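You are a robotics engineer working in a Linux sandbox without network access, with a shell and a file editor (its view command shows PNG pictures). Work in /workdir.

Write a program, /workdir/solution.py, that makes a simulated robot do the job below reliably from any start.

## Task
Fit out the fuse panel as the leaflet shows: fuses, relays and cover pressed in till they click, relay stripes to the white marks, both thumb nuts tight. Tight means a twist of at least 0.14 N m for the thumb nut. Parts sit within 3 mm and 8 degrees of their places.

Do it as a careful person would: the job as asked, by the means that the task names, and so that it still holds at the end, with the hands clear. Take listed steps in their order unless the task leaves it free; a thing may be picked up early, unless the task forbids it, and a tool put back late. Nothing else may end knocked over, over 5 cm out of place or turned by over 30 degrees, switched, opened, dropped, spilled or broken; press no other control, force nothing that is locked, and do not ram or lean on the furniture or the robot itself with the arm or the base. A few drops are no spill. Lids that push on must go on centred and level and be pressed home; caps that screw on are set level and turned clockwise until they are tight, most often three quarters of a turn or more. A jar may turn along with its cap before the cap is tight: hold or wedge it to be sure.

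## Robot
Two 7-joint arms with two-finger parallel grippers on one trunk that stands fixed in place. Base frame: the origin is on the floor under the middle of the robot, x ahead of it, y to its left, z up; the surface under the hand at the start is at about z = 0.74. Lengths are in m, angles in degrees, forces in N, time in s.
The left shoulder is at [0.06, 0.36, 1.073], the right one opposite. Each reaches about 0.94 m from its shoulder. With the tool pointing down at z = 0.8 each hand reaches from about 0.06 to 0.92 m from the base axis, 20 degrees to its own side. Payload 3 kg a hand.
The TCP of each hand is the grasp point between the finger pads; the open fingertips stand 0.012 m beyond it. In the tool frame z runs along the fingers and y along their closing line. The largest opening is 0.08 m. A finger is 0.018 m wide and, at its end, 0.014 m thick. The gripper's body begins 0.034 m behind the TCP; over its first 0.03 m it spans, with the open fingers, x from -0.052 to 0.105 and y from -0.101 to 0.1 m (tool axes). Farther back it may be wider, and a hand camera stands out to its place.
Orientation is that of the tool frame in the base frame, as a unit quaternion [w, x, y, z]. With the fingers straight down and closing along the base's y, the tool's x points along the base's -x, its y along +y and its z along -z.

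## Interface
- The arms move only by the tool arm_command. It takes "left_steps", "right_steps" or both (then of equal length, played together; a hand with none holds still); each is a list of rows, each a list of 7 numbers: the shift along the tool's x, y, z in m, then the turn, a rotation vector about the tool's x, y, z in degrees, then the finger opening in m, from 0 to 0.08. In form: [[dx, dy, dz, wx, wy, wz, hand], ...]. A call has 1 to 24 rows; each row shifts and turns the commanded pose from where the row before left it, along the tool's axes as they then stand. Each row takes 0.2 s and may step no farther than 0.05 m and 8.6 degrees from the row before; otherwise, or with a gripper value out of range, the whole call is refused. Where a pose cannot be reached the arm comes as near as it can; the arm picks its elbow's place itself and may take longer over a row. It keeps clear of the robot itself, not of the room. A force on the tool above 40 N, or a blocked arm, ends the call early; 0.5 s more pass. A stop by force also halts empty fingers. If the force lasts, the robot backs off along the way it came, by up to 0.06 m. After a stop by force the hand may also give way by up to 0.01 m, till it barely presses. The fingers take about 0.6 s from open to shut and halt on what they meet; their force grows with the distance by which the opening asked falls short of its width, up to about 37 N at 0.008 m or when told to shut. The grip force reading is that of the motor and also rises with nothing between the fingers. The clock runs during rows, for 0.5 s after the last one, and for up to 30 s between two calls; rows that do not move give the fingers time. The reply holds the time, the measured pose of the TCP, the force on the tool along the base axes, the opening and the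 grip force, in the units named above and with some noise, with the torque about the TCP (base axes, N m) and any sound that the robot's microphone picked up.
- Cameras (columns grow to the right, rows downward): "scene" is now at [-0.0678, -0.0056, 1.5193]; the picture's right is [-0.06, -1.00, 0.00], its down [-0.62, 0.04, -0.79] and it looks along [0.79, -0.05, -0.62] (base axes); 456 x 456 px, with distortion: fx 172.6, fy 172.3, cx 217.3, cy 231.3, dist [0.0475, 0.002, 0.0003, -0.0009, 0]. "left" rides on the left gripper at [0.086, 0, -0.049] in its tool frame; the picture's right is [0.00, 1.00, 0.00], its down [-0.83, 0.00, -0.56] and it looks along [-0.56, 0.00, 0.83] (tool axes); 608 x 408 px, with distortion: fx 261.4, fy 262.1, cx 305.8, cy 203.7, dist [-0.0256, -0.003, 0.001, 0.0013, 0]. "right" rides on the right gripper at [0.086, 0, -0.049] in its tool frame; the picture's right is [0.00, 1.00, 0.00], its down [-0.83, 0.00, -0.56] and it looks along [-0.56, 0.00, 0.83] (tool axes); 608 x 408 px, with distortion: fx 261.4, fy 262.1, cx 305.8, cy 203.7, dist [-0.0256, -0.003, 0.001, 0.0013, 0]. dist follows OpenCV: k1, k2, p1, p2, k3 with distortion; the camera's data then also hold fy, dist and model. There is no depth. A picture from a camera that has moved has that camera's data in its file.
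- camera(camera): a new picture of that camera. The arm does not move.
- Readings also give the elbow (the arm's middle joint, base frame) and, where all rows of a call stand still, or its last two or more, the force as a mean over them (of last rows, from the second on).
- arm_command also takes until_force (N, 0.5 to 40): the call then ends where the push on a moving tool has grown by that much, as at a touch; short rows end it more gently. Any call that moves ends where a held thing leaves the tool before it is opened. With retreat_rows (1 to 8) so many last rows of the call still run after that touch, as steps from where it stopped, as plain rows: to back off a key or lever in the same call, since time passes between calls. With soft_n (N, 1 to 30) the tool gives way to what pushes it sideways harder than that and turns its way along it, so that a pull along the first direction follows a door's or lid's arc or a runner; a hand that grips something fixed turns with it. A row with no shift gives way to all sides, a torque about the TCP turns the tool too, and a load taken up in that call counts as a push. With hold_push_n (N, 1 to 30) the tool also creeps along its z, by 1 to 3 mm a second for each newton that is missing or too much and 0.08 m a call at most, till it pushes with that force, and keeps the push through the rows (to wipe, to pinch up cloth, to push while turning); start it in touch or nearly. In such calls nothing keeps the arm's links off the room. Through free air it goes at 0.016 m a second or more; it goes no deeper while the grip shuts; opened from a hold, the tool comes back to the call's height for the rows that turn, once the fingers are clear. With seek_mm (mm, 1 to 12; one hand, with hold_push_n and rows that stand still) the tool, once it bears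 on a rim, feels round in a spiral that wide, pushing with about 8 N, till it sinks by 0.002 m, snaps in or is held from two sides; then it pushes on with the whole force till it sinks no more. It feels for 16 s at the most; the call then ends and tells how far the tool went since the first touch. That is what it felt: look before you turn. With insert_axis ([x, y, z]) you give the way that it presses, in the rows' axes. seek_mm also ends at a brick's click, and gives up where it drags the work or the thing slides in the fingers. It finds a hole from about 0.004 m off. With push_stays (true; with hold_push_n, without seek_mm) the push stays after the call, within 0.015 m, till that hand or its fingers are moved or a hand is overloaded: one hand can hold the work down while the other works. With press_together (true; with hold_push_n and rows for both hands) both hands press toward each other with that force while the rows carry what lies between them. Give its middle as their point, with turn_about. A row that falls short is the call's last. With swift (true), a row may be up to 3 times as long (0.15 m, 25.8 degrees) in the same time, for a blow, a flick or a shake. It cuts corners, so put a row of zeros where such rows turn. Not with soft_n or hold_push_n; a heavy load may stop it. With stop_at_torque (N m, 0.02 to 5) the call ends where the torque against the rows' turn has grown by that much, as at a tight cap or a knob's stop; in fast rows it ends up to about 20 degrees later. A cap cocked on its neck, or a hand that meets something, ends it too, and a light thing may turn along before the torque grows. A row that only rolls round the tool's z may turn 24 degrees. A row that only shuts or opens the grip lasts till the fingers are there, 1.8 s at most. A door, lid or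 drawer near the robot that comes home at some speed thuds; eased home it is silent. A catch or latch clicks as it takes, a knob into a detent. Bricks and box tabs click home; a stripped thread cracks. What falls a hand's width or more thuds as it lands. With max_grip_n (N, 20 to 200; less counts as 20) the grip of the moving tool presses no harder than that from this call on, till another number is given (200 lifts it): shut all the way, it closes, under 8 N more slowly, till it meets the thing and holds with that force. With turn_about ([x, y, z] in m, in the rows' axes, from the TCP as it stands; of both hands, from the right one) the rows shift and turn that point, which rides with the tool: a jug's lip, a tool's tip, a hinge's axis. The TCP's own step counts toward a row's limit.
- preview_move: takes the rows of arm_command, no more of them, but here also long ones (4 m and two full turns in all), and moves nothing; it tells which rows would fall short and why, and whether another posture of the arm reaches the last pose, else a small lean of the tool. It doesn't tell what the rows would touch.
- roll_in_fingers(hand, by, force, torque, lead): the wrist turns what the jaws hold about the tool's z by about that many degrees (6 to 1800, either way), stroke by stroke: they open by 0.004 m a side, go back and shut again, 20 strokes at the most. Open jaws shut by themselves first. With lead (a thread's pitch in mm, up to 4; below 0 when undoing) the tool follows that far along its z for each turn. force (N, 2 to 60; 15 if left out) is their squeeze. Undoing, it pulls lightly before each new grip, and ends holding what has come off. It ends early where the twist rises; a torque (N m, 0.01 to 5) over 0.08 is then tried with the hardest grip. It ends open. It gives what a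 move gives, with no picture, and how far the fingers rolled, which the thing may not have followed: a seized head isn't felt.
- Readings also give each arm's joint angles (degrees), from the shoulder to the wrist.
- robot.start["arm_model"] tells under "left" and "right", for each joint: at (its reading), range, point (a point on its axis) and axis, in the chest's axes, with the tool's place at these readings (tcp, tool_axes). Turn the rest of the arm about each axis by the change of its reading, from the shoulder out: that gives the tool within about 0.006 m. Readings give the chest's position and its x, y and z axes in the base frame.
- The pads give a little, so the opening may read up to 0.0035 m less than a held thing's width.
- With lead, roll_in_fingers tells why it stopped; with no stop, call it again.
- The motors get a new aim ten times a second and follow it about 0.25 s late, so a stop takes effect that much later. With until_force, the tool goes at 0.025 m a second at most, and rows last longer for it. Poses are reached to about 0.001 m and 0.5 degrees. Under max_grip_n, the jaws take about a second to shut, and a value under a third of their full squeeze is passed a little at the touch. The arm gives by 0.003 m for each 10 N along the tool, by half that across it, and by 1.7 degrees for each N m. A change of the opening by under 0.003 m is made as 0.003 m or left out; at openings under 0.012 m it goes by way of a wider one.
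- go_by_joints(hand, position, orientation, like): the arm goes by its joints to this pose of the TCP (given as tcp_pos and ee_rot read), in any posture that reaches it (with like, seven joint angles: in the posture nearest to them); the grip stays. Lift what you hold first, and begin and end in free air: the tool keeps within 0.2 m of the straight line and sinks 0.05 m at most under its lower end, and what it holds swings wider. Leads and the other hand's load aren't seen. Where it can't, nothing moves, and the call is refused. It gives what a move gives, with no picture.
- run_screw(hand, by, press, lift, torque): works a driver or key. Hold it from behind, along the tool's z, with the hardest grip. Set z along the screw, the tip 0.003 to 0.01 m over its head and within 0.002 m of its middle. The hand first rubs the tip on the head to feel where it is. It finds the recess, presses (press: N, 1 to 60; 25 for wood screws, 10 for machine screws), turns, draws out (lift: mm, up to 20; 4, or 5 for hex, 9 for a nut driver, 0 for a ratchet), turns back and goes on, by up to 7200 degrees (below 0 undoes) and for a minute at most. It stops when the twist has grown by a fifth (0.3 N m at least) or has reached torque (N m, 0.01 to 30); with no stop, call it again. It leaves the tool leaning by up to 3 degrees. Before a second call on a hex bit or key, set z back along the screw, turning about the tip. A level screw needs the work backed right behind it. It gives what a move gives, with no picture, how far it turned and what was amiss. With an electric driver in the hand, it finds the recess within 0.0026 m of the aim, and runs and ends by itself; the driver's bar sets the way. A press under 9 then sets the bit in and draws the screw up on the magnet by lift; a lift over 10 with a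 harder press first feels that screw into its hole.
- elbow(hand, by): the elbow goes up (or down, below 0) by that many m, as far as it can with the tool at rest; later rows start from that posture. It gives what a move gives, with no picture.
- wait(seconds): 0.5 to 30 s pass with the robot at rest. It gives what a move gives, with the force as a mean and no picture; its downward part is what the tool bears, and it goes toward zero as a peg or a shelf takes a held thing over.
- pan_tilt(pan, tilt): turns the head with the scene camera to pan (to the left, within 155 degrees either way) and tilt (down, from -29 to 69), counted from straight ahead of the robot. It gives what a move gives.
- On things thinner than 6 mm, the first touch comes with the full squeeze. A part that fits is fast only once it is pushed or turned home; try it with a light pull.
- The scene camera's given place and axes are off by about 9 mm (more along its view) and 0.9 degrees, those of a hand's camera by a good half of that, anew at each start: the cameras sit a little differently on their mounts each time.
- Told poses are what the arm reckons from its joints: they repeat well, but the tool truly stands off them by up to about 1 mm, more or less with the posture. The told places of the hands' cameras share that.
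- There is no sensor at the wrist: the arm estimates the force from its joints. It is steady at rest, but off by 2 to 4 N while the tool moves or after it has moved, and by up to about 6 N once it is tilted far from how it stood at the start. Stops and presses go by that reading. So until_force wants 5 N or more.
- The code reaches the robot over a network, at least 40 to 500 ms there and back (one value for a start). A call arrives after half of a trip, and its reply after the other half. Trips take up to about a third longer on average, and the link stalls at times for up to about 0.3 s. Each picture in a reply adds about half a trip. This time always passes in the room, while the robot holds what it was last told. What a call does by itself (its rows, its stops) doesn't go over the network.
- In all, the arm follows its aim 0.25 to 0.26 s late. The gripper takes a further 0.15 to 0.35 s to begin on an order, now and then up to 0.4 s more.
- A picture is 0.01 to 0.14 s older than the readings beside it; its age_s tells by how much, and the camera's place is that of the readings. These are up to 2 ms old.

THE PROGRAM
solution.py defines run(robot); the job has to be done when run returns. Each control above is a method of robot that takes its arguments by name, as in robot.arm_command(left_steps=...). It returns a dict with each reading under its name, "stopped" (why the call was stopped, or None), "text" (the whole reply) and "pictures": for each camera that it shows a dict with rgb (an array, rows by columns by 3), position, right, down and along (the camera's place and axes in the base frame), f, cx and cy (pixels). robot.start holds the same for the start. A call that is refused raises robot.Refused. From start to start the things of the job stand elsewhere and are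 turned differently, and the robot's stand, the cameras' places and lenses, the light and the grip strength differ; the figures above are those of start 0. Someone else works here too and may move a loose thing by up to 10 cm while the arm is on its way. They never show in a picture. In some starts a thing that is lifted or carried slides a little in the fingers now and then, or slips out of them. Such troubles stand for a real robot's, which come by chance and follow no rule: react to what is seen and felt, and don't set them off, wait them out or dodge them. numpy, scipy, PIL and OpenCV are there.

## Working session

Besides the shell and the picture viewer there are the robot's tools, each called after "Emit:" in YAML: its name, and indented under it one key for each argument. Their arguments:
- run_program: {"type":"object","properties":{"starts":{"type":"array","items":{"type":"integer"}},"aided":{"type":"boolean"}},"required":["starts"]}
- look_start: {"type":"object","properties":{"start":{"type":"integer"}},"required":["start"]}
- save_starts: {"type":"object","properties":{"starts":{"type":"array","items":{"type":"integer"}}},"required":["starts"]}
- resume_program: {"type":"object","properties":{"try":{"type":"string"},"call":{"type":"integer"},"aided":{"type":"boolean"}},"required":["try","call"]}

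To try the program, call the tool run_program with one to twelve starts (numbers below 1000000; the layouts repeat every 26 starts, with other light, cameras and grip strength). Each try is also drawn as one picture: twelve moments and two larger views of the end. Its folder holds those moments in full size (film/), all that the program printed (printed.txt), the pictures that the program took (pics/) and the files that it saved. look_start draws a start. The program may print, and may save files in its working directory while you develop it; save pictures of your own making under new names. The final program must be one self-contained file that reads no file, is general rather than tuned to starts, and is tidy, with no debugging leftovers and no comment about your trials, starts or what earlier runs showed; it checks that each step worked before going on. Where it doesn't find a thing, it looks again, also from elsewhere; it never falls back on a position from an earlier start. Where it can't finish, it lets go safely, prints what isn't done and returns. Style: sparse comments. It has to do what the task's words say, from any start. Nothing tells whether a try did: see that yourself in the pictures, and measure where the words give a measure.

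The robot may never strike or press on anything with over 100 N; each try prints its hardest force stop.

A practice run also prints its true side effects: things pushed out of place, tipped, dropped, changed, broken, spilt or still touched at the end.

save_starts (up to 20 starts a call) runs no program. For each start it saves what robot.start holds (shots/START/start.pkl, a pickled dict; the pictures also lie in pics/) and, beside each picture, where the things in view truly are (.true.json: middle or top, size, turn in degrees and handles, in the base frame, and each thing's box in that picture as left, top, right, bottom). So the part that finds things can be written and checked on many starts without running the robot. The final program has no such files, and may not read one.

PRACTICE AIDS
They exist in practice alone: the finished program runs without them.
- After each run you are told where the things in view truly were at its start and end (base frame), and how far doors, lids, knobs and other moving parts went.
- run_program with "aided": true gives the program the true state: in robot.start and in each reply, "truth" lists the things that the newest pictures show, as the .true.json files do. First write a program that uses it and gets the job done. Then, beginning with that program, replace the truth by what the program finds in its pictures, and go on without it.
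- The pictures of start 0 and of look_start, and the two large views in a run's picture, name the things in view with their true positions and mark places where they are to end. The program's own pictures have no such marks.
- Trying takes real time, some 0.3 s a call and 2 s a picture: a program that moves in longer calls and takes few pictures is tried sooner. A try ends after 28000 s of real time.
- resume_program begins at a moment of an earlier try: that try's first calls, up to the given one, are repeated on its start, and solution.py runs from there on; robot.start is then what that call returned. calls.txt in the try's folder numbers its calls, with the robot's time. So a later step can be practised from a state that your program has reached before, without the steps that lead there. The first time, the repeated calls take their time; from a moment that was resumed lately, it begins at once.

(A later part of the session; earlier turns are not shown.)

```bash
cd /workdir; cat src/f_plan.py
```

```text
# ---------------------------------------------------------------- planning

class Seat:
    """A part's place on the panel: x, y, z of its body's middle, and its yaw.

    Heights over that: entry, where it first can touch the panel; mouth, below which it has found its way
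    in; proud, where the hand may let go. play: how far off it may be offered. All in mm.
    """

    def __init__(self, name, kind, place, yaw, entry, mouth, proud, play):
        self.name, self.kind = name, kind
        self.pose = shift(np.multiply(place, MM)) @ turn(Z, yaw) @ UPRIGHT
        self.entry, self.mouth, self.proud, self.play = entry * MM, mouth * MM, proud * MM, play * MM

    def bears(self, pose):
        """Whether a part at this pose in the panel's frame stands in the seat or in its mouth."""
        x, y, z = spot(pose) - spot(self.pose)
        sideways, upward = {'link': (2 * MM, 2.5 * MM), 'nut': (3.5 * MM, 13 * MM)}.get(self.kind.family, (0.01, 0.014))
        angle = apart(pose, self.pose @ self.kind.alike)[1].min()
        return np.hypot(x, y) < sideways and -0.01 < z < upward and angle < 15


# In the leaflet's order.
SEATS = [
    *[Seat(f'{colour} relay {i + 1}', RELAYS[colour], (*RELAY_SOCKETS[i], 44), 90, 10, 9.6, 0, 2)
      for i, colour in enumerate(('black', 'blue', 'black', 'brown'))],
    *[Seat(f'{colour} fuse {i + 1}', FUSES[colour], (*FUSE_SLOTS[i], 44.5), 90, 10.5, 10.8, 0, 2.3)
      for i, colour in enumerate(('green', 'yellow', 'orange', 'yellow', 'blue', 'green', 'red', 'yellow'))],
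    Seat('main link', MAIN_LINK, (*np.mean(STUDS, 0), 30.5), 0, 11, 7.8, 5, 1.4),
    *[Seat(f'thumb nut {i + 1}', THUMB_NUT, (*stud, 40.5), 0, 8, 10, 5, 1.4) for i, stud in enumerate(STUDS)],
    Seat('fuse cover', FUSE_COVER, (0, 0, 41), 90, 35, 4.8, 0, 2.3)]

BODY_CLOUD = np.vstack([HAND.skin(0.016), WRIST.skin(0.06)])
PAD = grid(np.r_[-7.5:8:3], [0], np.r_[-4.5:12:1]) * MM
LEANS = np.vstack([downward(0, np.arange(-42, 21, 2)), downward() @ turn(X, [-22, -11, 11, 22])])
TIPPING = downward() @ turn(X, [-40, 40])  # enough to tip the cover off its side onto its top
HOVER = 0.045
EASY_GRIP, HOPELESS = 1.8, -20
Grasp = collections.namedtuple('Grasp', 'score arm tool opening load grip askew')


def finger_cloud(opening):
    return np.vstack([finger_boxes(opening).skin(0.01), finger_tips(opening).skin(0.0036)])


def grasps(part, face, half, askew):
    """Tool poses that put the pads on a pair of the part's faces."""
    target, tools = part.pose @ face, []
    line = target[:3, 1]
    lines = [line, unit(line * [1, 1, 0])][:1 + (abs(line[2]) > 0.08)]
    offsets = {'nut': [0], 'link': [0, 8, -8, 22, -22, 33, -33], 'cover': [22, -22, 60, -60]}.get(
        part.kind.family, [0, 5, -5] if askew else [0, 2.5, -2.5, 5, -5, 8.5, -8.5, 10.5, -10.5])
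    bites = [-4, 2, 5, 9.3] if askew else [-12, -9, -6, -3, 0, 2, 4, 5.5, 7, 8.2, 9.3]
    if part.kind is MAIN_LINK:
        bites = [5.5, 9.3]
    if askew:
        skews = span(45, 15) if part.kind.family in ('fuse', 'relay') else [0]
        lines = [(turn(Z, heading(line) + skew) @ turn(Y, slant))[:3, 0] for skew, slant in grid(skews, [0, -7, 7])]
    for closing in [side * line for line in lines for side in (1, -1)]:
        down = unit(closing * closing[2] - Z)
        base = frame(np.c_[np.cross(closing, down), closing, down], spot(target))
        local = inverse(base) @ target
        square = (np.degrees(np.arctan2(local[2, 0], local[0, 0])) + 45) % 90 - 45
        pitches = [square] + [pitch for pitch in range(-40, 21, 10) if abs(pitch - square) > 4]
        pitch, along, bite = grid([-42, -30, -15, 0, 14, 23] if askew else pitches, offsets, bites).T
        depth = (8 - bite) * MM - np.abs(local[2, :3]) @ half
        tools.append(base @ shift(np.c_[along * MM, 0 * along, depth]) @ turn(Y, -pitch) @ shift(-8 * MM * Z))
    return np.vstack(tools)


def kept_above(tools, floor, opening):
    """The tool poses with their fingertips raised to the floor, each only once."""
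    sunk = np.maximum(floor - carry(tools, finger_tips(opening).corners().reshape(-1, 3))[..., 2].min(1), 0)
    down = unit(tools[:, :3, 1] * tools[:, 2:3, 1] - Z)
    tools = shift(sunk[:, None] * down / down[:, 2:]) @ tools
    return tools[np.unique(np.round(tools[:, :3] * [50, 50, 50, 1000]).reshape(-1, 12), True, axis=0)[1]]


def pad_areas(tools, target, half):
    """In mm2, how much of the box's faces the worse-placed pad meets."""
    margins = half - np.abs(carry(inverse(target) @ tools[:, None], PAD + np.reshape([1, -1], (2, 1, 1)) * half[1] * Y))
    return 3 * (ramp(margins[..., 0], -MM, MM) * ramp(margins[..., 2], -MM, MM)).sum(2).min(1)


def end_on(held):
    """Whether a pad bears on the end that goes in; blades can bite into it and cling."""
    return np.abs(held[..., 1, 2]) > 0.5


def squared(held, face):
    """The part's pose in the tool's frame once the jaws have centred it."""
    target = held @ face
    line = target[:3, 1] * np.sign(target[1, 1])
    return frame((spin(np.cross(line, Y)) @ target)[:3, :3], spot(target) * [1, 0, 1]) @ inverse(face)


def best_lean(kind, held):
    """For loads: how far they are left from lying properly, in degrees, and the lean of the tool for that."""
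    leans = np.vstack([LEANS, TIPPING]) if kind is FUSE_COVER else LEANS
    fit = -((leans[:, None] @ held)[..., 2, :3] @ kind.downs.T).min(-1)
    return degrees_from(fit.max(0)), leans[fit.argmax(0)]


def handover(load, margin=0.0):
    """The taking hand's pose in the giving hand's frame, to hold the load by its head; None if it can't."""
    kind, axis = load.kind, load.pose[:3, 2]
    angle = degrees_from(axis[2])
    if angle < 84 or abs(axis[1]) > 0.15 or (axis[0] < 0 and angle < 170) or kind is MAIN_LINK:
        return None
    across = unit(np.cross(axis, Y))
    head = frame(np.c_[across, np.cross(axis, across), axis], spot(load.pose) - kind.half[2] * axis)
    if kind is THUMB_NUT:
        return head @ turn(Z, 90) @ shift(-2 * MM * Z) if angle > 170 else None
    if kind is FUSE_COVER:
        return head @ shift([-kind.off_centre, 0, -MM]) if angle > 170 else None
    if kind.family != 'relay' and abs(load.pose[1, 1]) < 0.9:
        return None
    takers = head @ shift(-np.outer([3, 4, 5], Z) * MM) @ turn(Y, -max(98 - angle, 0))
    gaps = (finger_boxes(load.width) + finger_tips(load.width)).gaps(takers, finger_cloud(load.width + 0.006))
    return takers[np.argmax(gaps > min(2 * MM, gaps.max() - 1e-6))] if gaps.max() > 1.2 * MM + margin else None


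class Planner:
    def __init__(self, bench, arms):
        self.bench, self.arms = bench, arms

    def room(self, tools, opening, without=None, load=None):
        """For each tool pose, the least gap between the hand, with its load, and the things on the table."""
        obstacles, table = self.bench.obstacles(without), self.bench.table
        fingers = finger_cloud(opening)
        if load is not None:
            fingers = np.vstack([fingers, load.boxes.skin(0.015)])
        lowest = [carry(tools, cloud)[..., 2].min(1) - table for cloud in (fingers, BODY_CLOUD)]
        return np.min([obstacles.gaps(tools, fingers, 0.03), obstacles.gaps(tools, BODY_CLOUD, 0.035) - 4 * MM,
                       np.maximum(5 * lowest[0], lowest[0]), lowest[1] - 3 * MM], 0)

    def seating(self, arm, load, seat, margin=-1.5 * MM):
        """The load's pose at its seat, turned to suit the arm; None if this grip can't put it there."""
        kind = load.kind
        if degrees_from(load.pose[2, 2]) > (4 if kind is THUMB_NUT else 16):
            return None
        if abs(spot(load.pose)[0] - kind.off_centre) > 0.012 or kind.family == 'fuse' and abs(load.pose[1, 1]) < 0.9:
            return None
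        places = self.bench.panel @ seat.pose @ kind.alike
        tools = shift(seat.proud * Z) @ places @ inverse(load.pose)
        postures, strain = arm.chain.solve(tools)
        if kind is THUMB_NUT:
            strain += [0.05 * abs(arm.free_roll(posture)[0] - 10) for posture in postures]
        strain[np.minimum(self.room(tools, load.width), self.room(tools, load.width + 0.008)) < margin] = np.inf
        best = strain.argmin()
        return places[best] if np.isfinite(strain[best]) else None

    def stance(self, seat):
        """An arm and the pose in which it would hold a part in the seat."""
        kind, place = seat.kind, self.bench.panel @ seat.pose
        load = Part(kind, shift([kind.off_centre, 0, kind.half[2] + 3 * MM]), width=2 * kind.half[1])
        for arm in sorted(self.arms, key=lambda arm: -arm.sign * spot(place)[1]):
            if (seating := self.seating(arm, load, seat, -np.inf)) is not None:
                return arm, seating @ inverse(load.pose)
        raise Setback('it is out of reach')

    def can_finish(self, arm, load, seat):
        """Whether the load can go to its seat from this grip, at once or by way of the other hand."""
        if self.seating(arm, load, seat, -0.3 * MM) is not None:
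            return True
        taker = handover(load)
        other = self.arms[arm is self.arms[0]]
        return taker is not None and self.seating(
            other, Part(load.kind, inverse(taker) @ load.pose, width=load.width), seat) is not None

    def assess(self, part, grip, tools, failed, askew):
        """Those of the tool poses that will do for this grip, as grasps for either arm."""
        kind, (face, half), options = part.kind, grip, []
        floor = self.bench.table - 0.5 * MM if kind is MAIN_LINK else self.bench.floor(spot(part.pose)) + 1.8 * MM
        tools = kept_above(tools, floor, 2 * half[1] + 0.014)
        areas, held = pad_areas(tools, part.pose @ face, half), inverse(tools) @ part.pose
        x, y, z = np.moveaxis(np.abs(carry(held, kind.shape.boxes.skin(0.004))), -1, 0)
        widths = np.where(kind is THUMB_NUT, 2 * half[1], 2 * (y * (x < 0.011) * (z < 0.0126)).max(1))
        skews = degrees_from(np.abs((held @ face)[:, 1, 1]))
        keep = (areas > 16) & (widths < 2 * half[1] + (5 + 0.7 * skews) * MM)
        tools, areas, held, widths, skews = (a[keep] for a in (tools, areas, held, widths, skews))
        rooms = np.empty((3, len(tools)))
        for width in np.unique(np.round(widths, 3)):
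            alike = np.round(widths, 3) == width
            rooms[:, alike] = [self.room(tools[alike], width + 2 * gap, part) / MM for gap in (0.007, 0.003, 0)]
        rooms = np.minimum(rooms[:2], rooms[2])
        usable = np.flatnonzero(rooms.max(0) > np.clip(rooms.max(initial=-99) - 1.5, -9, -3))
        if not len(usable):
            return options
        ease = 0.4 * np.minimum(rooms, 4) + np.minimum(rooms, 0) + [[0.6], [0]]
        scores = (ease.max(0) + 0.6 * np.log2(np.minimum(areas, 160) / 25) - degrees_from(-tools[:, 2, 2]) / 40
                  - skews / 40 - 15 * np.abs(spot(held)[:, 0] - kind.off_centre) - best_lean(kind, held)[0] / 25
                  - end_on(held) * (0.6 + 0.7 * spot(face).any()))
        for pose in failed:
            distance, angle = apart(tools, pose)
            scores -= 1.5 * (distance < 0.02) * (angle < 25)
        _, first, group = np.unique(np.round(8 * tools[usable, :3, 1:3]).reshape(-1, 6), True, True, axis=0)
        for arm in self.arms:
            totals = scores[usable] - 0.4 * arm.chain.solve(tools[usable[first]])[1][group.ravel()]
            for i in np.argsort(-totals)[:min(np.isfinite(totals).sum(), 600)]:
                total, i = totals[i], usable[i]
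                load = Part(kind, held[i], width=widths[i]) if askew else Part(
                    kind, squared(held[i], face), width=2 * half[1])
                options.append(Grasp(total, arm, tools[i], widths[i] + (0.014, 0.006)[ease[:, i].argmax()], load,
                                     grip, askew))
        return options

    def options(self, part, failed, askew):
        """Ways to pick the part up, square to its faces or askew; the best first."""
        grips = [grip for grip in part.kind.grips if abs((part.pose @ grip[0])[2, 1]) < 0.6
                 and part.pose[2, :3] @ spot(grip[0]) > -0.01]
        options = [option for grip in grips
                   for option in self.assess(part, grip, grasps(part, *grip, askew), failed, askew)]
        return sorted(options, key=lambda option: -option.score)

    def varied(self, part, options, failed):
        """The grasps together with chance variants of the best ones; the best first."""
        chance, tip = np.random.default_rng(0), shift(0.01 * Z)
        for spread in (1, 0.6, 0.4):
            options = sorted(options, key=lambda option: -option.score)
            for grip in part.kind.grips:
                leaders = [option for option in options if option.grip is grip][:16]
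                if leaders and leaders[0].score > options[0].score - 2.5:
                    steps = spread * chance.normal(size=(250, 6)) * [0.0025, 0.001, 0.0015, 0.05, 0.06, 0.1]
                    tools = np.resize([option.tool for option in leaders], (250, 4, 4)) @ tip
                    tools = tools @ shift(steps[:, :3]) @ spin(steps[:, 3:]) @ inverse(tip)
                    options += self.assess(part, grip, tools, failed, True)
        return sorted(options, key=lambda option: -option.score)

    @staticmethod
    def reachable(grasp):
        return np.isfinite(grasp.arm.chain.solve(np.array([grasp.tool @ shift(-HOVER * Z), grasp.tool]))[1]).all()

    def grasp(self, part, seat=None, failed=()):
        """The best way to pick the part up, if possible one that leads on to the seat; None if there is none."""
        square = self.options(part, failed, False)
        best = next(filter(self.reachable, square[:60]), None)
        if best is None or best.score < EASY_GRIP:
            best = next(filter(self.reachable, self.varied(
                part, square + self.options(part, failed, True), failed)[:100]), best)
        onward = (option for option in square if seat and best and option.score > best.score - 2.2
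                  and (option.load.pose[2, 2] > 0.95 or handover(option.load, 2 * MM) is not None))
        return next((option for option in itertools.islice(onward, 40)
                     if self.reachable(option) and self.can_finish(option.arm, option.load, seat)), best)

    def grip_ease(self, part):
        grasp = self.grasp(part)
        return min(grasp.score, EASY_GRIP) if grasp else HOPELESS

    def crowded(self, part):
        """Whether the parts that go in before it would leave too little room to pick this one up."""
        bench = copy.copy(self.bench)
        turn_comes = max(i for i, seat in enumerate(SEATS) if seat.kind is part.kind)
        bench.fitted = [Part(seat.kind, bench.panel @ seat.pose) for seat in SEATS[:turn_comes]]
        if all(other.boxes.clearance(spot(part.pose)) > 0.125 for other in bench.fitted):
            return False
        later = Planner(bench, self.arms).grip_ease(part)
        return later < 0 or later < self.grip_ease(part) - 0.5

    def blocker(self, part):
        """A loose neighbour that is in the way of gripping the part and can be moved."""
        bench, ease = copy.copy(self.bench), self.grip_ease(part)
        for other in self.bench.loose:
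            if other is not part and other.kind is not MAIN_LINK and other.boxes.clearance(spot(part.pose)) < 0.11:
                bench.loose = [thing for thing in self.bench.loose if thing is not other]
                if min(Planner(bench, self.arms).grip_ease(part), self.grip_ease(other)) > ease + 0.8:
                    return other

    def slide(self, part, ease, failed=()):
        """A free way along the table that leaves the part easier to grip, with an arm and a fingertip hold for it."""
        obstacles, cloud, bench = self.bench.obstacles(part), part.boxes.skin(0.005), copy.copy(self.bench)
        bench.loose = [other for other in bench.loose if other is not part]
        paths = shift(turn(Z, np.arange(0, 360, 15))[:, None, :3, 0] * np.arange(0, 0.081, 0.005)[:, None])
        cloud = np.vstack([cloud, cloud + 0.006 * Z]) if part.kind is MAIN_LINK else cloud  # it can't go under things
        gaps = obstacles.gaps(paths.reshape(-1, 4, 4), cloud).reshape(paths.shape[:2])
        free = np.minimum.accumulate(gaps, 1) > min(gaps[0, 0], 0) - 2.5 * MM
        ways, gaps = (a[:, 3::2][free[:, 3::2]] for a in (spot(paths), gaps))
        promise = gaps - 0.1 * length(ways) - 0.4 * np.maximum(length((spot(part.pose) + ways)[:, :2]) - 0.8, 0)
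        holds, tried, best = self.fingertip_holds(part), [], None
        for way in ways[np.argsort(-promise)]:
            if any(unit(way) @ unit(other) > 0.8 for other in failed) or any(length(way - w) < 0.009 for w in tried):
                continue
            for arm, tool in holds:
                moved = shift(np.outer([0.5, 1], way)) @ tool
                if self.room(moved, 0, part).min() > 0 and np.isfinite(arm.chain.solve(moved)[1]).all():
                    tried.append(way)
                    new_ease = Planner(bench, self.arms).grip_ease(Part(part.kind, shift(way) @ part.pose))
                    if new_ease > ease + 0.8 or ease < -5 and best is None:
                        ease, best = new_ease - 0.6, (way, arm, tool)
                    break
            if len(tried) == 10 or ease > EASY_GRIP - 0.8:
                break
        return best

    def fingertip_holds(self, part):
        """Arms and poses in which their shut fingertips bear on the part's top; the best first."""
        up = np.abs(part.pose[2, :3]).argmax()
        top = spot(part.pose) + part.pose[:3, up] * np.sign(part.pose[2, up]) * part.kind.half[up]
        yaw, pitch, roll = grid(range(0, 360, 15), [0, -15, 15, -30, 30, -42], span(30.5, 15)).T
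        tools = downward(yaw, pitch) @ turn(X, roll)
        tips = carry(tools, finger_tips(0).corners().reshape(-1, 3))
        lowest = tips[..., 2:] < tips[..., 2:].min(1, keepdims=True) + 0.5 * MM
        tools = shift(top - (tips * lowest).sum(1) / lowest.sum(1)) @ tools
        room = self.room(tools, 0, part)
        tools, room, holds = tools[room > 0], room[room > 0], []
        for arm in self.arms * bool(len(tools)):
            strain = np.maximum(*(arm.chain.solve(shift(height * Z) @ tools)[1] for height in (-0.005, HOVER)))
            costs = 0.4 * strain + degrees_from(-tools[:, 2, 2]) / 40 - np.minimum(room / MM, 6) / 3
            holds += [(cost, arm, tool) for cost, tool in zip(costs, tools) if np.isfinite(cost)]
        return [hold[1:] for hold in sorted(holds, key=lambda hold: hold[0])[:60]]

    def siding(self, arm, failed):
        """A tool pose that puts the load down in the clear, lying the way that is easiest to take up."""
        load = arm.load
        lean = best_lean(load.kind, load.pose[None])[1][0]
        cloud = load.boxes.skin(0.015)
        lowest = carry(lean, np.vstack([cloud, finger_cloud(load.width + 0.02), BODY_CLOUD]))[:, 2].min()
        x, y, yaw = grid(np.r_[0.40:0.55:0.02], span(0.4, 0.02), range(0, 360, 30)).T
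        tools = shift(np.c_[x, y, 0 * x + self.bench.table + MM - lowest]) @ turn(Z, yaw) @ lean
        costs = 4 * np.hypot(3 * (x - 0.46), y) - 60 * self.bench.obstacles().gaps(tools, cloud)
        costs += (tools @ load.pose)[:, 0, 2] + sum(10 * (apart(tools, pose)[0] < 0.07) for pose in failed)
        best = np.argsort(costs)
        tools, costs = (a[np.r_[best[:40], best[40:1000:16]]] for a in (tools, costs))
        postures, strain = arm.chain.solve(tools)
        costs += 0.4 * strain + 10 * (self.room(tools, load.width + 0.02) < 0)
        return tools[costs.argmin()]

    def lookouts(self, part, distance):
        """An arm and two poses from which its camera sees the part well, from different sides."""
        point, (yaw, pitch) = spot(part.pose), grid(range(0, 360, 30), [0, -22, 12, 26]).T
        fixtures, best = self.bench.fixtures(), (np.inf, None, None)
        ring = point + grid([-0.015, 0.015], [-0.015, 0.015], [0.005])
        for arm in self.arms:
            tools = aimed(arm, point, distance, yaw, pitch)
            postures, strain = arm.chain.solve(tools)
            eyes = spot(tools @ arm.camera.mount)
            hidden = np.array([fixtures.hide(ring, eye).any(0).mean() for eye in eyes])
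            costs = np.where(self.room(tools, 0.08) > 0.015, 0.5 * strain + np.abs(pitch) / 40 + 2 * hidden, np.inf)
            rays = unit(eyes - point)
            pairs = costs + costs[:, None] + np.abs(degrees_from(rays @ rays.T) - 55) / 10
            pairs += 0.02 * np.abs(postures - arm.joints).sum(1)[:, None]
            if part.kind is FUSE_COVER:  # the strips on its sides tell which way up it lies
                sideways = np.abs(rays @ np.cross(part.pose[:3, 0], Z))
                pairs += 4 * ramp(np.maximum(sideways, sideways[:, None]), 0.55, 0.2)
            order = list(np.unravel_index(pairs.argmin(), pairs.shape))
            if pairs.min() < best[0]:
                best = pairs.min(), arm, tools[order]
        if best[1] is None:
            raise Setback('it is out of reach')
        return best[1:]

    def clear_swing(self, arm, postures):
        """Whether the hand stays clear while the joints go evenly from each posture to the next."""
        path = np.vstack([np.linspace(a, b, int(np.abs(b - a).max() / 0.06) + 4)
                          for a, b in itertools.pairwise(postures)])
        return self.room(arm.chain.forward(path)[0], arm.width, load=arm.load).min() > 0.018


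def aimed(arm, point, distance, yaw, pitch):
    """The tool pose that has the point in the middle of the camera's picture."""
    camera = downward(yaw, pitch) @ arm.camera.mount
    return shift(point - distance * camera[..., :3, 2] - spot(camera)) @ downward(yaw, pitch)
```

```bash
cd /workdir; cat src/g_job.py
```

```text
# ---------------------------------------------------------------- the job

TABLE = 0.74
CRUISE = 0.88
FINGERTIP = 12.3 * MM
HOME = 2.5 * MM  # how far the top of a seated part may feel off its height
GIVE = 0.7 * MM  # of the arm, for each newton
NUT_WIDTH = 19.5 * MM
NUT_CORNERS = 0.85 * MM  # the jaws open by over this much on their way from its flats to its corners
THREAD = 2200  # degrees that run a nut down its stud, with some to spare
MEETING = np.array([0.48, 0, 0.87])
# Camera shots for the left arm, mirrored for the right: x, y, distance, yaw, pitch.
WIDE_SHOTS = [[(0.54, 0.14, 0.36, 0, -20), (0.62, 0.42, 0.36, 0, -20), (0.76, 0.27, 0.33, -90, -25)],
              [(0.42, 0.12, 0.32, -40, -15), (0.50, 0.45, 0.34, 30, -15), (0.80, 0.42, 0.32, -20, -10)],
              [(0.40, 0.30, 0.34, -90, -25), (0.66, 0.55, 0.34, 60, -15), (0.78, 0.10, 0.32, -70, -20)]]
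PANEL_SHOTS = [(0.26, -100, 8), (0.28, -150, -30), (0.26, 10, 8)]
NUDGES = np.array([(0, 0, 0), (1, 0, 0), (-1, 0, 0), (0, 0.6, 0), (0, -0.6, 0), (2, 0, 0), (-2, 0, 0),
                   (0.5, 0.6, 0), (-0.5, -0.6, 0), (0.5, -0.6, 0), (-0.5, 0.6, 0)])


class Job:
    def __init__(self, robot):
        state, self.sounds = dict(robot.start), set()
        self.arms = [Arm(robot, side, state, self.sounds) for side in ('left', 'right')]
        self.bench = Bench(None, TABLE)
        self.planner = Planner(self.bench, self.arms)
        self.todo, self.surveys = list(SEATS), 0
        self.failed_grips, self.failed_sidings, self.drags = [], [], []

    def other(self, arm):
        return self.arms[arm is self.arms[0]]

    # -------- moving

    def travel(self, arm, goal):
        """Through free air, by way of greater heights and the parking place if need be."""
        def lifted(pose, level):
            return shift(max(level - spot(pose)[2], 0) * Z) @ pose

        distance, angle = apart(arm.pose, goal)
        if distance < 0.03 and angle < 12:
            return self.go(arm, goal)
        for start, end, detour in ((0, 0, 0), (CRUISE, 0, 0), (0, CRUISE, 0), (CRUISE, CRUISE, 0),
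                                   (CRUISE, CRUISE + 0.06, 0), (CRUISE, CRUISE, 1), (CRUISE + 0.06, CRUISE + 0.06, 1)):
            first, stops = lifted(arm.pose, start), [self.parking(arm)] * detour + [lifted(goal, end)]
            postures, strain = arm.chain.solve(np.array(stops))
            setting_out = arm.chain.descend(first[None], arm.joints[None], 8)[0]
            if np.isfinite(strain).all() and self.planner.clear_swing(arm, np.vstack([setting_out, postures])):
                self.go(arm, first)
                if all(arm.swing(stop, posture) for stop, posture in zip(stops, postures)):
                    return self.go(arm, goal)
                self.check_load(arm)
                arm.chain.refused += [goal] * (detour and start > CRUISE)
        raise Setback('no free way for the arm')

    def go(self, arm, goal):
        """Straight through free air; slowly and by feel if that is downward."""
        wary = {'until_force': 15} if spot(goal)[2] < arm.height - 5 * MM else {}
        stopped = apart(arm.pose, goal)[0] > 2 * MM and arm.move(goal, **wary)
        self.check_load(arm)
        if stopped:
            raise Setback('the hand met something on its way')

    def check_load(self, arm):
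        if arm.load and not arm.holds():
            guess = arm.pose @ arm.load.pose
            guess[2, 3] = self.bench.floor(spot(guess)) + 0.028
            self.bench.loose.append(Part(arm.load.kind, guess))
            arm.load = None
            raise Setback('it slipped out of the fingers')

    @staticmethod
    def parking(arm):
        return shift([0.42, 0.42 * arm.sign, 1.02]) @ downward()

    def park(self, arm):
        if apart(arm.pose, self.parking(arm))[0] > 0.01:
            self.travel(arm, self.parking(arm))

    def bring(self, arm, goal):
        self.park(self.other(arm))
        self.travel(arm, goal)

    # -------- looking

    def shoot(self, shots):
        """Pictures from those of the shots (point, distance, yaw, pitch) that the arms can get to."""
        views = []
        for arm in self.arms:
            for point, distance, yaw, pitch in shots(arm.sign):
                with contextlib.suppress(Setback):
                    self.bring(arm, aimed(arm, np.array(point), distance, yaw * arm.sign, pitch))
                    views.append(arm.look())
        return views

    def survey(self):
        """Look the table over, from other places each time, and take stock."""
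        bench, shots = self.bench, WIDE_SHOTS[self.surveys % len(WIDE_SHOTS)]
        self.surveys += 1
        if bench.panel is not None and shots is not WIDE_SHOTS[0]:
            shots = shots + WIDE_SHOTS[0]
        for arm in self.arms:
            arm.grip(0.08)
        views = self.shoot(lambda side: [((x, y * side, TABLE), *rest) for x, y, *rest in shots])
        panel = bench.panel
        if panel is None:
            for arm in self.arms:
                arm.camera.balance(views)
            panel, clarity = Overhead(views, TABLE, cell=0.005).locate(PANEL_MARKS, 0, span(40, 2.5))
            if clarity < 0.2:
                raise Setback('the panel was not found')
        views += self.shoot(lambda side: [(carry(panel, [0.05, -0.03, 0.02]), *shot) for shot in PANEL_SHOTS])
        if bench.panel is None:
            bench.panel = calibrate(views, panel)
            bench.table = bench.panel[2, 3]
        bench.find_stands(views)
        bench.take_stock(views, [seat.kind for seat in self.todo])

    def inspect(self, part):
        """A close look from two sides; the part as it is found there or nearby, else None."""
        bench, kind = self.bench, part.kind
        for _ in range(3):
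            distance = 0.25 if kind is FUSE_COVER or part.merit == 0 else 0.175
            arm, poses = self.planner.lookouts(part, distance)
            views = []
            for pose in poses:
                self.bring(arm, pose)
                if arm.width < 0.07:
                    arm.grip(0.08)
                views.append(arm.look())
            bench.forget(part)
            seen = bench.identify(views, kind, part.pose)
            if part.merit >= LIKELY and apart(seen.pose, part.pose)[0] < 4 * MM:
                seen.merit += 0.2  # it bears out what was known
            if seen.merit < LIKELY or bench.known(seen):
                overhead = Overhead(views, bench.table, bench.leaflet, centre=spot(part.pose), half=(0.2, 0.2))
                things = bench.search(views, overhead, kind, 1, bench.fixtures())
                seen = max((thing for thing in things if not bench.known(thing)), key=lambda thing: thing.merit,
                           default=seen)
                if seen.merit < LIKELY or bench.known(seen):
                    return None
            if part.merit and apart(seen.pose, part.pose)[0] < 0.025:
                bench.loose.append(seen)
                return seen
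            part = seen

    def find(self, kind):
        """A part of the kind, first any that is on the panel or has got away; looks round if one is missing."""
        bench, needed = self.bench, sum(seat.kind is kind for seat in self.todo)
        for surveys in range(4):
            for part in sorted(bench.of_kind(kind), key=lambda p: (not bench.raised(p), p.merit > 0, -p.merit)):
                with contextlib.suppress(Setback):
                    if (surveys or len(bench.of_kind(kind)) >= needed) and (seen := self.inspect(part)):
                        return seen
            if surveys < 3:
                self.survey()
        raise Missing

    def measure(self, arm, trust=0.25):
        """See how the load sits in the fingers."""
        view = arm.look()
        self.check_load(arm)
        seen = find_held(view, arm.load, trust)
        if seen.merit > 0.1:
            arm.load = seen
        return view

    # -------- handling

    def take(self, part, seat=None):
        """The arm that holds the part squarely; None if the part or a neighbour had to be moved first."""
        grasp = self.planner.grasp(part, seat, self.failed_grips)
        score = grasp.score if grasp else HOPELESS
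        if score < 0 and (blocker := self.planner.blocker(part)):
            return self.put_aside(blocker)
        in_vain = [way for start, way in self.drags if length(start - spot(part.pose)) < 6 * MM]
        if score < 0.5 - 3 * len(in_vain) and (plan := self.planner.slide(part, score, in_vain)):
            return self.drag(part, *plan)
        if grasp is None:
            raise Setback('there is no room to grip it')
        arm = self.pick(part, grasp)
        return self.lay_down(arm) if grasp.askew else arm

    def drag(self, part, way, arm, tool):
        """Slide the part along under the fingertips."""
        self.drags.append((spot(part.pose), way))
        self.bring(arm, shift(HOVER * Z) @ tool)
        arm.grip(0)
        self.go(arm, shift(0.014 * Z) @ tool)
        arm.rise(-0.02, step=0.003, until_force=6)
        arm.rise(-0.003)
        arm.move(shift(way) @ arm.pose, step=0.004, until_force=18)
        part.pose = shift((spot(arm.pose) - spot(tool)) * [1, 1, 0]) @ part.pose
        arm.rise(HOVER)

    def reach_down(self, arm, tool, part):
        """Fingers down around the part, a little to one side or another if they land on something."""
        asides = tool @ shift(np.array([X, -X, Y, -Y]) * 2.2 * MM)
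        for goal in [tool, *asides[np.argsort(-self.planner.room(asides, arm.opening, part))[:3]]]:
            if goal is not tool:
                arm.move(goal @ shift((spot(inverse(goal) @ arm.pose)[2] - 0.005) * Z))
            if not arm.move(goal, step=0.004, until_force=8):
                arm.move(goal)
            if abs(spot(inverse(goal) @ arm.pose)[2]) < 3.5 * MM:
                return True
        return False

    def pick(self, part, grasp):
        bench, arm, tool = self.bench, grasp.arm, grasp.tool
        self.failed_grips.append(tool)
        self.bring(arm, tool @ shift(-HOVER * Z))
        arm.grip(grasp.opening)
        seen = follow(arm.look(), part, bench.fixtures(), bench.handicap(part))
        if seen is None:
            raise Setback('it has moved')
        tool = shift(spot(seen.pose) - spot(part.pose)) @ tool
        self.go(arm, tool @ shift(-0.025 * Z))
        if not self.reach_down(arm, tool, part):
            self.go(arm, tool @ shift(-HOVER * Z))
            raise Setback('the fingers met something on their way down')
        held = shift((spot(inverse(arm.pose) @ tool)) * [1, 0, 1]) @ grasp.load.pose
        arm.grip(0, max_grip_n=20 if end_on(held) else 200)
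        if not 0.6 * grasp.load.width < arm.width < grasp.load.width + 5 * MM:
            arm.grip(grasp.opening)
            self.go(arm, tool @ shift(-HOVER * Z))
            part.merit = 0
            raise Setback('the jaws missed it')
        bench.forget(part)
        arm.load = Part(part.kind, held, width=arm.width + MM)
        if arm.rise(0.014, step=0.004, until_force=25) and arm.holds():
            self.release(arm, grasp.opening - arm.width)
            raise Setback('it is stuck')
        self.go(arm, shift(0.02 * Z) @ arm.pose @ shift(-0.02 * Z))
        self.failed_grips.pop()
        return arm

    def release(self, arm, clearance, height=0.05):
        """Let go and draw back; the part counts as loose till it is known to be fitted."""
        load, arm.load = arm.load, None
        part = Part(load.kind, arm.pose @ load.pose, SURE)
        self.bench.loose.append(part)
        arm.grip(load.width + clearance)
        if abs(arm.pose[2, 1]) > 0.5:  # one finger is under it
            arm.move(arm.pose @ shift(-0.03 * Z), step=0.015)
        arm.rise(height, step=0.015)
        return part

    def lay_down(self, arm):
        tool = self.planner.siding(arm, self.failed_sidings)
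        self.failed_sidings.append(tool)
        self.bring(arm, shift(0.05 * Z) @ tool)
        self.go(arm, shift(0.012 * Z) @ tool)
        arm.move(tool, step=0.003, until_force=7)
        self.failed_sidings.pop()
        self.check_load(arm)
        self.release(arm, 0.02)

    def hand_over(self, giver):
        """The two hands meet in a V with the load at its foot; the other one takes the head."""
        taker, relative = self.other(giver), handover(giver.load)
        spread = degrees_from(relative[2, 2])
        stance = turn(X, -giver.sign * (spread / 2 - 4)) @ downward(-90 * giver.sign)
        self.bring(giver, shift(MEETING + (spread - 98) * 0.8 * MM * Z) @ stance)
        self.measure(giver)
        relative = handover(giver.load)
        if relative is None:
            return giver
        goal, load = giver.pose @ relative, giver.load
        taker.grip(load.width + 0.018)
        self.travel(taker, goal @ shift(-0.07 * Z))
        try:
            self.go(taker, goal @ shift(-0.018 * Z))
            taker.move(goal, step=0.004, until_force=8)
            self.check_load(giver)
            if apart(taker.pose, goal)[0] > 3 * MM:
                raise Setback('the hands did not meet')
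            held = inverse(taker.pose) @ giver.pose @ load.pose
            taker.grip(0, max_grip_n=200)
            if abs(taker.width + MM - load.width) > 4 * MM:
                raise Setback('the other hand missed it')
        except Setback:
            taker.grip(load.width + 0.018)
            taker.move(goal @ shift(-0.08 * Z))
            raise
        held[1, 3] = 0
        giver.load, taker.load = None, Part(load.kind, held, width=taker.width + MM)
        giver.grip(load.width + 0.016)
        giver.move(giver.pose @ shift(-0.08 * Z))
        self.park(giver)
        self.measure(taker)
        return taker

    # -------- fitting

    def way_left(self, arm, seat):
        return (arm.pose @ arm.load.pose - self.bench.panel @ seat.pose)[2, 3]

    def offers(self, arm, seat):
        """Lower the load onto its seat, feeling about; yields at each touch in its mouth."""
        bench = self.bench
        for nudge in NUDGES * seat.play:
            seating = self.planner.seating(arm, arm.load, seat)
            if seating is None:
                raise Setback('it sits badly in the fingers')
            self.bring(arm, shift((seat.entry + 0.016) * Z) @ seating @ inverse(arm.load.pose))
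            view = self.measure(arm)
            if apart(seating, arm.pose @ arm.load.pose)[1] > 10:
                continue
            offset = panel_offset(view, bench.panel, bench.fixtures() + arm.load.boxes.at(view.tool))
            home = shift(offset) @ seating @ inverse(arm.load.pose) @ shift(nudge)
            if not arm.settle(shift((seat.entry + 0.004) * Z) @ home):
                arm.rise(-seat.entry - 0.006, step=0.003, until_force=7)
            self.check_load(arm)
            if self.way_left(arm, seat) < seat.mouth:
                yield
            if arm.rise(0.02, step=0.004, until_force=25) and arm.holds():
                self.release(arm, 0.009)
                raise Setback('it is stuck')
        raise Setback('it did not go onto its seat')

    def prod(self, arm, seat, force=0):
        """Feel for the part with shut fingertips and press it; how far it stands off the height of its place."""
        top = self.bench.panel @ seat.pose @ shift(-seat.kind.half[2] * Z)
        tool = shift(spot(top) + FINGERTIP * Z) @ downward(heading(-arm.pose[:3, 0]))
        arm.grip(0)
        self.go(arm, shift(0.016 * Z) @ tool)
        arm.rise(-0.027, step=0.003, until_force=8)
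        if force and arm.height > spot(tool)[2] - 2 * MM:
            arm.move(shift(-(0.006 + GIVE * force) * Z) @ tool, step=0.002, until_force=force)
        height = arm.height - spot(tool)[2]
        arm.rise(0.05)
        return height

    def press_home(self, arm, seat):
        """A relay has to click, for on its side it is just as tall; other parts may pass by their height."""
        height = self.prod(arm, seat, 0 if seat.kind is MAIN_LINK else 34)
        if 'click' not in self.sounds and (seat.kind.family == 'relay' or abs(height) > HOME):
            raise Setback('it did not go home')

    def press_in(self, arm, seat):
        def pressed(force):
            """Whether it clicks, or at least goes on in."""
            if 'click' not in self.sounds:
                arm.rise(-0.011 - GIVE * force, step=0.002, until_force=force)
            if 'click' not in self.sounds:
                self.measure(arm, trust=0.12)
            return 'click' in self.sounds or self.way_left(arm, seat) < 0.65 * seat.mouth

        self.sounds.discard('click')
        for _ in self.offers(arm, seat):
            if pressed(24) and pressed(34):
                break
        part = self.release(arm, 0.009)
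        if 'click' not in self.sounds:
            self.press_home(arm, seat)
        return part

    def lay_link(self, arm, seat):
        next(self.offers(arm, seat))
        part = self.release(arm, 0.012, 0.035)
        self.press_home(arm, seat)
        return part

    def screw_on(self, arm, seat):
        """Turn the nut onto its stud till it stands a light pull, then run it down."""
        for _ in self.offers(arm, seat):
            centre = spot(arm.load.pose)
            axis = carry(arm.pose, centre)
            arm.roll(min(arm.free_roll(arm.joints)[1], 270), 12, hold_push_n=5, turn_about=[*centre[:2], 0])
            self.check_load(arm)
            start = arm.height
            arm.rise(0.009, step=0.002, until_force=7)
            if arm.height - start < 5 * MM:
                part = self.release(arm, 0.008, 0)
                self.screw_down(arm, seat, axis)
                return part

    def screw_down(self, arm, seat, axis):
        """Long strokes with a light grip, which slips on a seated nut; then the full grip, till that slips too."""
        def take_hold(squeeze, degrees):
            """A fresh hold with room to turn; how far the wrist can go."""
            arm.roll(-min(arm.free_roll(arm.joints)[0], degrees + 5), 22)
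            arm.move(shift(centre) @ downward(heading(-arm.pose[:3, 0])))
            arm.grip(0, max_grip_n=squeeze)
            if abs(arm.width - NUT_WIDTH) > 4 * MM:
                arm.grip(NUT_WIDTH + 0.009)
                arm.rise(0.04)
                raise Setback('the nut is not on its stud')
            return min(arm.free_roll(arm.joints)[1], degrees)

        def stroke():
            room, start = take_hold(24, 280), arm.pose
            arm.roll(room, 14)
            arm.grip(NUT_WIDTH + 0.009)
            return (heading((inverse(start) @ arm.pose)[:3, 0]) + 10) % 360 - 10

        def tighten():
            """Whether the nut stands so firm that its corners prise the jaws apart."""
            room, narrowest, prised = take_hold(200, 120), arm.width, False
            while room > 0 and not prised:
                arm.roll(4, 4)
                room, narrowest = room - 4, min(narrowest, arm.width)
                prised = arm.width > narrowest + NUT_CORNERS
            arm.grip(NUT_WIDTH + 0.009)
            return prised

        centre = np.r_[axis[:2], spot(self.bench.panel @ seat.pose)[2] + 7 * MM]
        turned = 0
        for _ in range(20):
            turned += stroke()
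            if turned > THREAD and all(tighten() for _ in range(2)):
                arm.rise(0.04)
                if abs(self.prod(arm, seat)) < HOME:
                    return
                arm.grip(NUT_WIDTH + 0.009)
        raise Setback('it did not screw down tight')

    def stand_over(self, seat):
        arm, tool = self.planner.stance(seat)
        self.bring(arm, shift(HOVER * Z) @ tool)
        return arm

    def finish(self, seat):
        """Press or screw home a part that is thought to stand on its seat already; whether that worked."""
        bench = self.bench
        for part in bench.of_kind(seat.kind):
            if seat.bears(inverse(bench.panel) @ part.pose):
                with contextlib.suppress(Setback):
                    arm = self.stand_over(seat)
                    if seat.kind is THUMB_NUT:
                        self.prod(arm, seat)
                        arm.grip(NUT_WIDTH + 0.009)
                        self.screw_down(arm, seat, spot(bench.panel @ seat.pose))
                    else:
                        self.press_home(arm, seat)
                    bench.forget(part)
                    return True
        return False

    def fit(self, seat):
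        if self.finish(seat):
            return True
        planner, part = self.planner, self.find(seat.kind)
        if self.finish(seat):
            return True
        if seat.kind in (MAIN_LINK, FUSE_COVER) and not self.recheck():
            return False
        arm = self.take(part, seat)
        if arm is None:
            return False
        if planner.seating(arm, arm.load, seat) is None and planner.can_finish(arm, arm.load, seat):
            arm = self.hand_over(arm)
        if planner.seating(arm, arm.load, seat) is None:
            self.lay_down(arm)
            return False
        fitting = {MAIN_LINK: self.lay_link, THUMB_NUT: self.screw_on}.get(seat.kind, self.press_in)
        self.bench.forget(fitting(arm, seat))
        return True

    def recheck(self):
        """Press the fitted relays and fuses again, since a knock can lift them unheard; whether all are home."""
        bench, count = self.bench, len(self.todo)
        covered = any(map(bench.raised, bench.of_kind(FUSE_COVER)))
        for seat in SEATS:
            if seat not in self.todo and seat.kind.family in ('fuse', 'relay') and not covered:
                with contextlib.suppress(Setback):
                    height = self.prod(self.stand_over(seat), seat, 34)
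                    if abs(height) > HOME:
                        self.todo.append(seat)
                    if height > HOME:
                        bench.loose.append(Part(seat.kind, bench.panel @ seat.pose))
        self.sounds.clear()
        self.take_note()
        return len(self.todo) == count

    def take_note(self):
        self.todo.sort(key=SEATS.index)
        self.bench.fitted = [Part(seat.kind, self.bench.panel @ seat.pose) for seat in SEATS if seat not in self.todo]

    def fit_next(self):
        if 'pop' in self.sounds:
            self.recheck()
        if not self.fit(self.todo[0]):
            return False
        self.todo, self.failed_grips, self.failed_sidings = self.todo[1:], [], []
        self.sounds.discard('click')
        self.take_note()
        return True

    def put_aside(self, part):
        if (part := self.inspect(part)) and (arm := self.take(part)):
            self.lay_down(arm)

    def make_room(self):
        """Move a part that could not be reached later; whether there is none left."""
        part = next(filter(self.planner.crowded, self.bench.loose), None)
        if part:
            self.put_aside(part)
        return part is None

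    def stand_down(self):
        """Put down what is held and take the hands away."""
        for arm in sorted(self.arms, key=lambda arm: arm.load is not None):
            for _ in range(3):
                with contextlib.suppress(Setback):
                    self.check_load(arm)
                    if arm.load:
                        self.lay_down(arm)
                with contextlib.suppress(Setback):
                    self.park(arm)

    def persist(self, step, attempts):
        """Try the step till it reports success."""
        for _ in range(attempts):
            try:
                if step() is not False:
                    return True
            except Setback:
                self.stand_down()
        return False

    def carry_out(self):
        if not self.persist(self.survey, 3):
            return
        self.persist(self.make_room, 14)
        for _ in range(2 * len(SEATS)):
            if not self.todo or not self.persist(self.fit_next, 20):
                return


def run(robot):
    job = Job(robot)
    with contextlib.suppress(Missing):
        job.carry_out()
    job.stand_down()
    print('Not done: ' + ', '.join(seat.name for seat in job.todo) if job.todo else 'The panel is fitted out.')
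```

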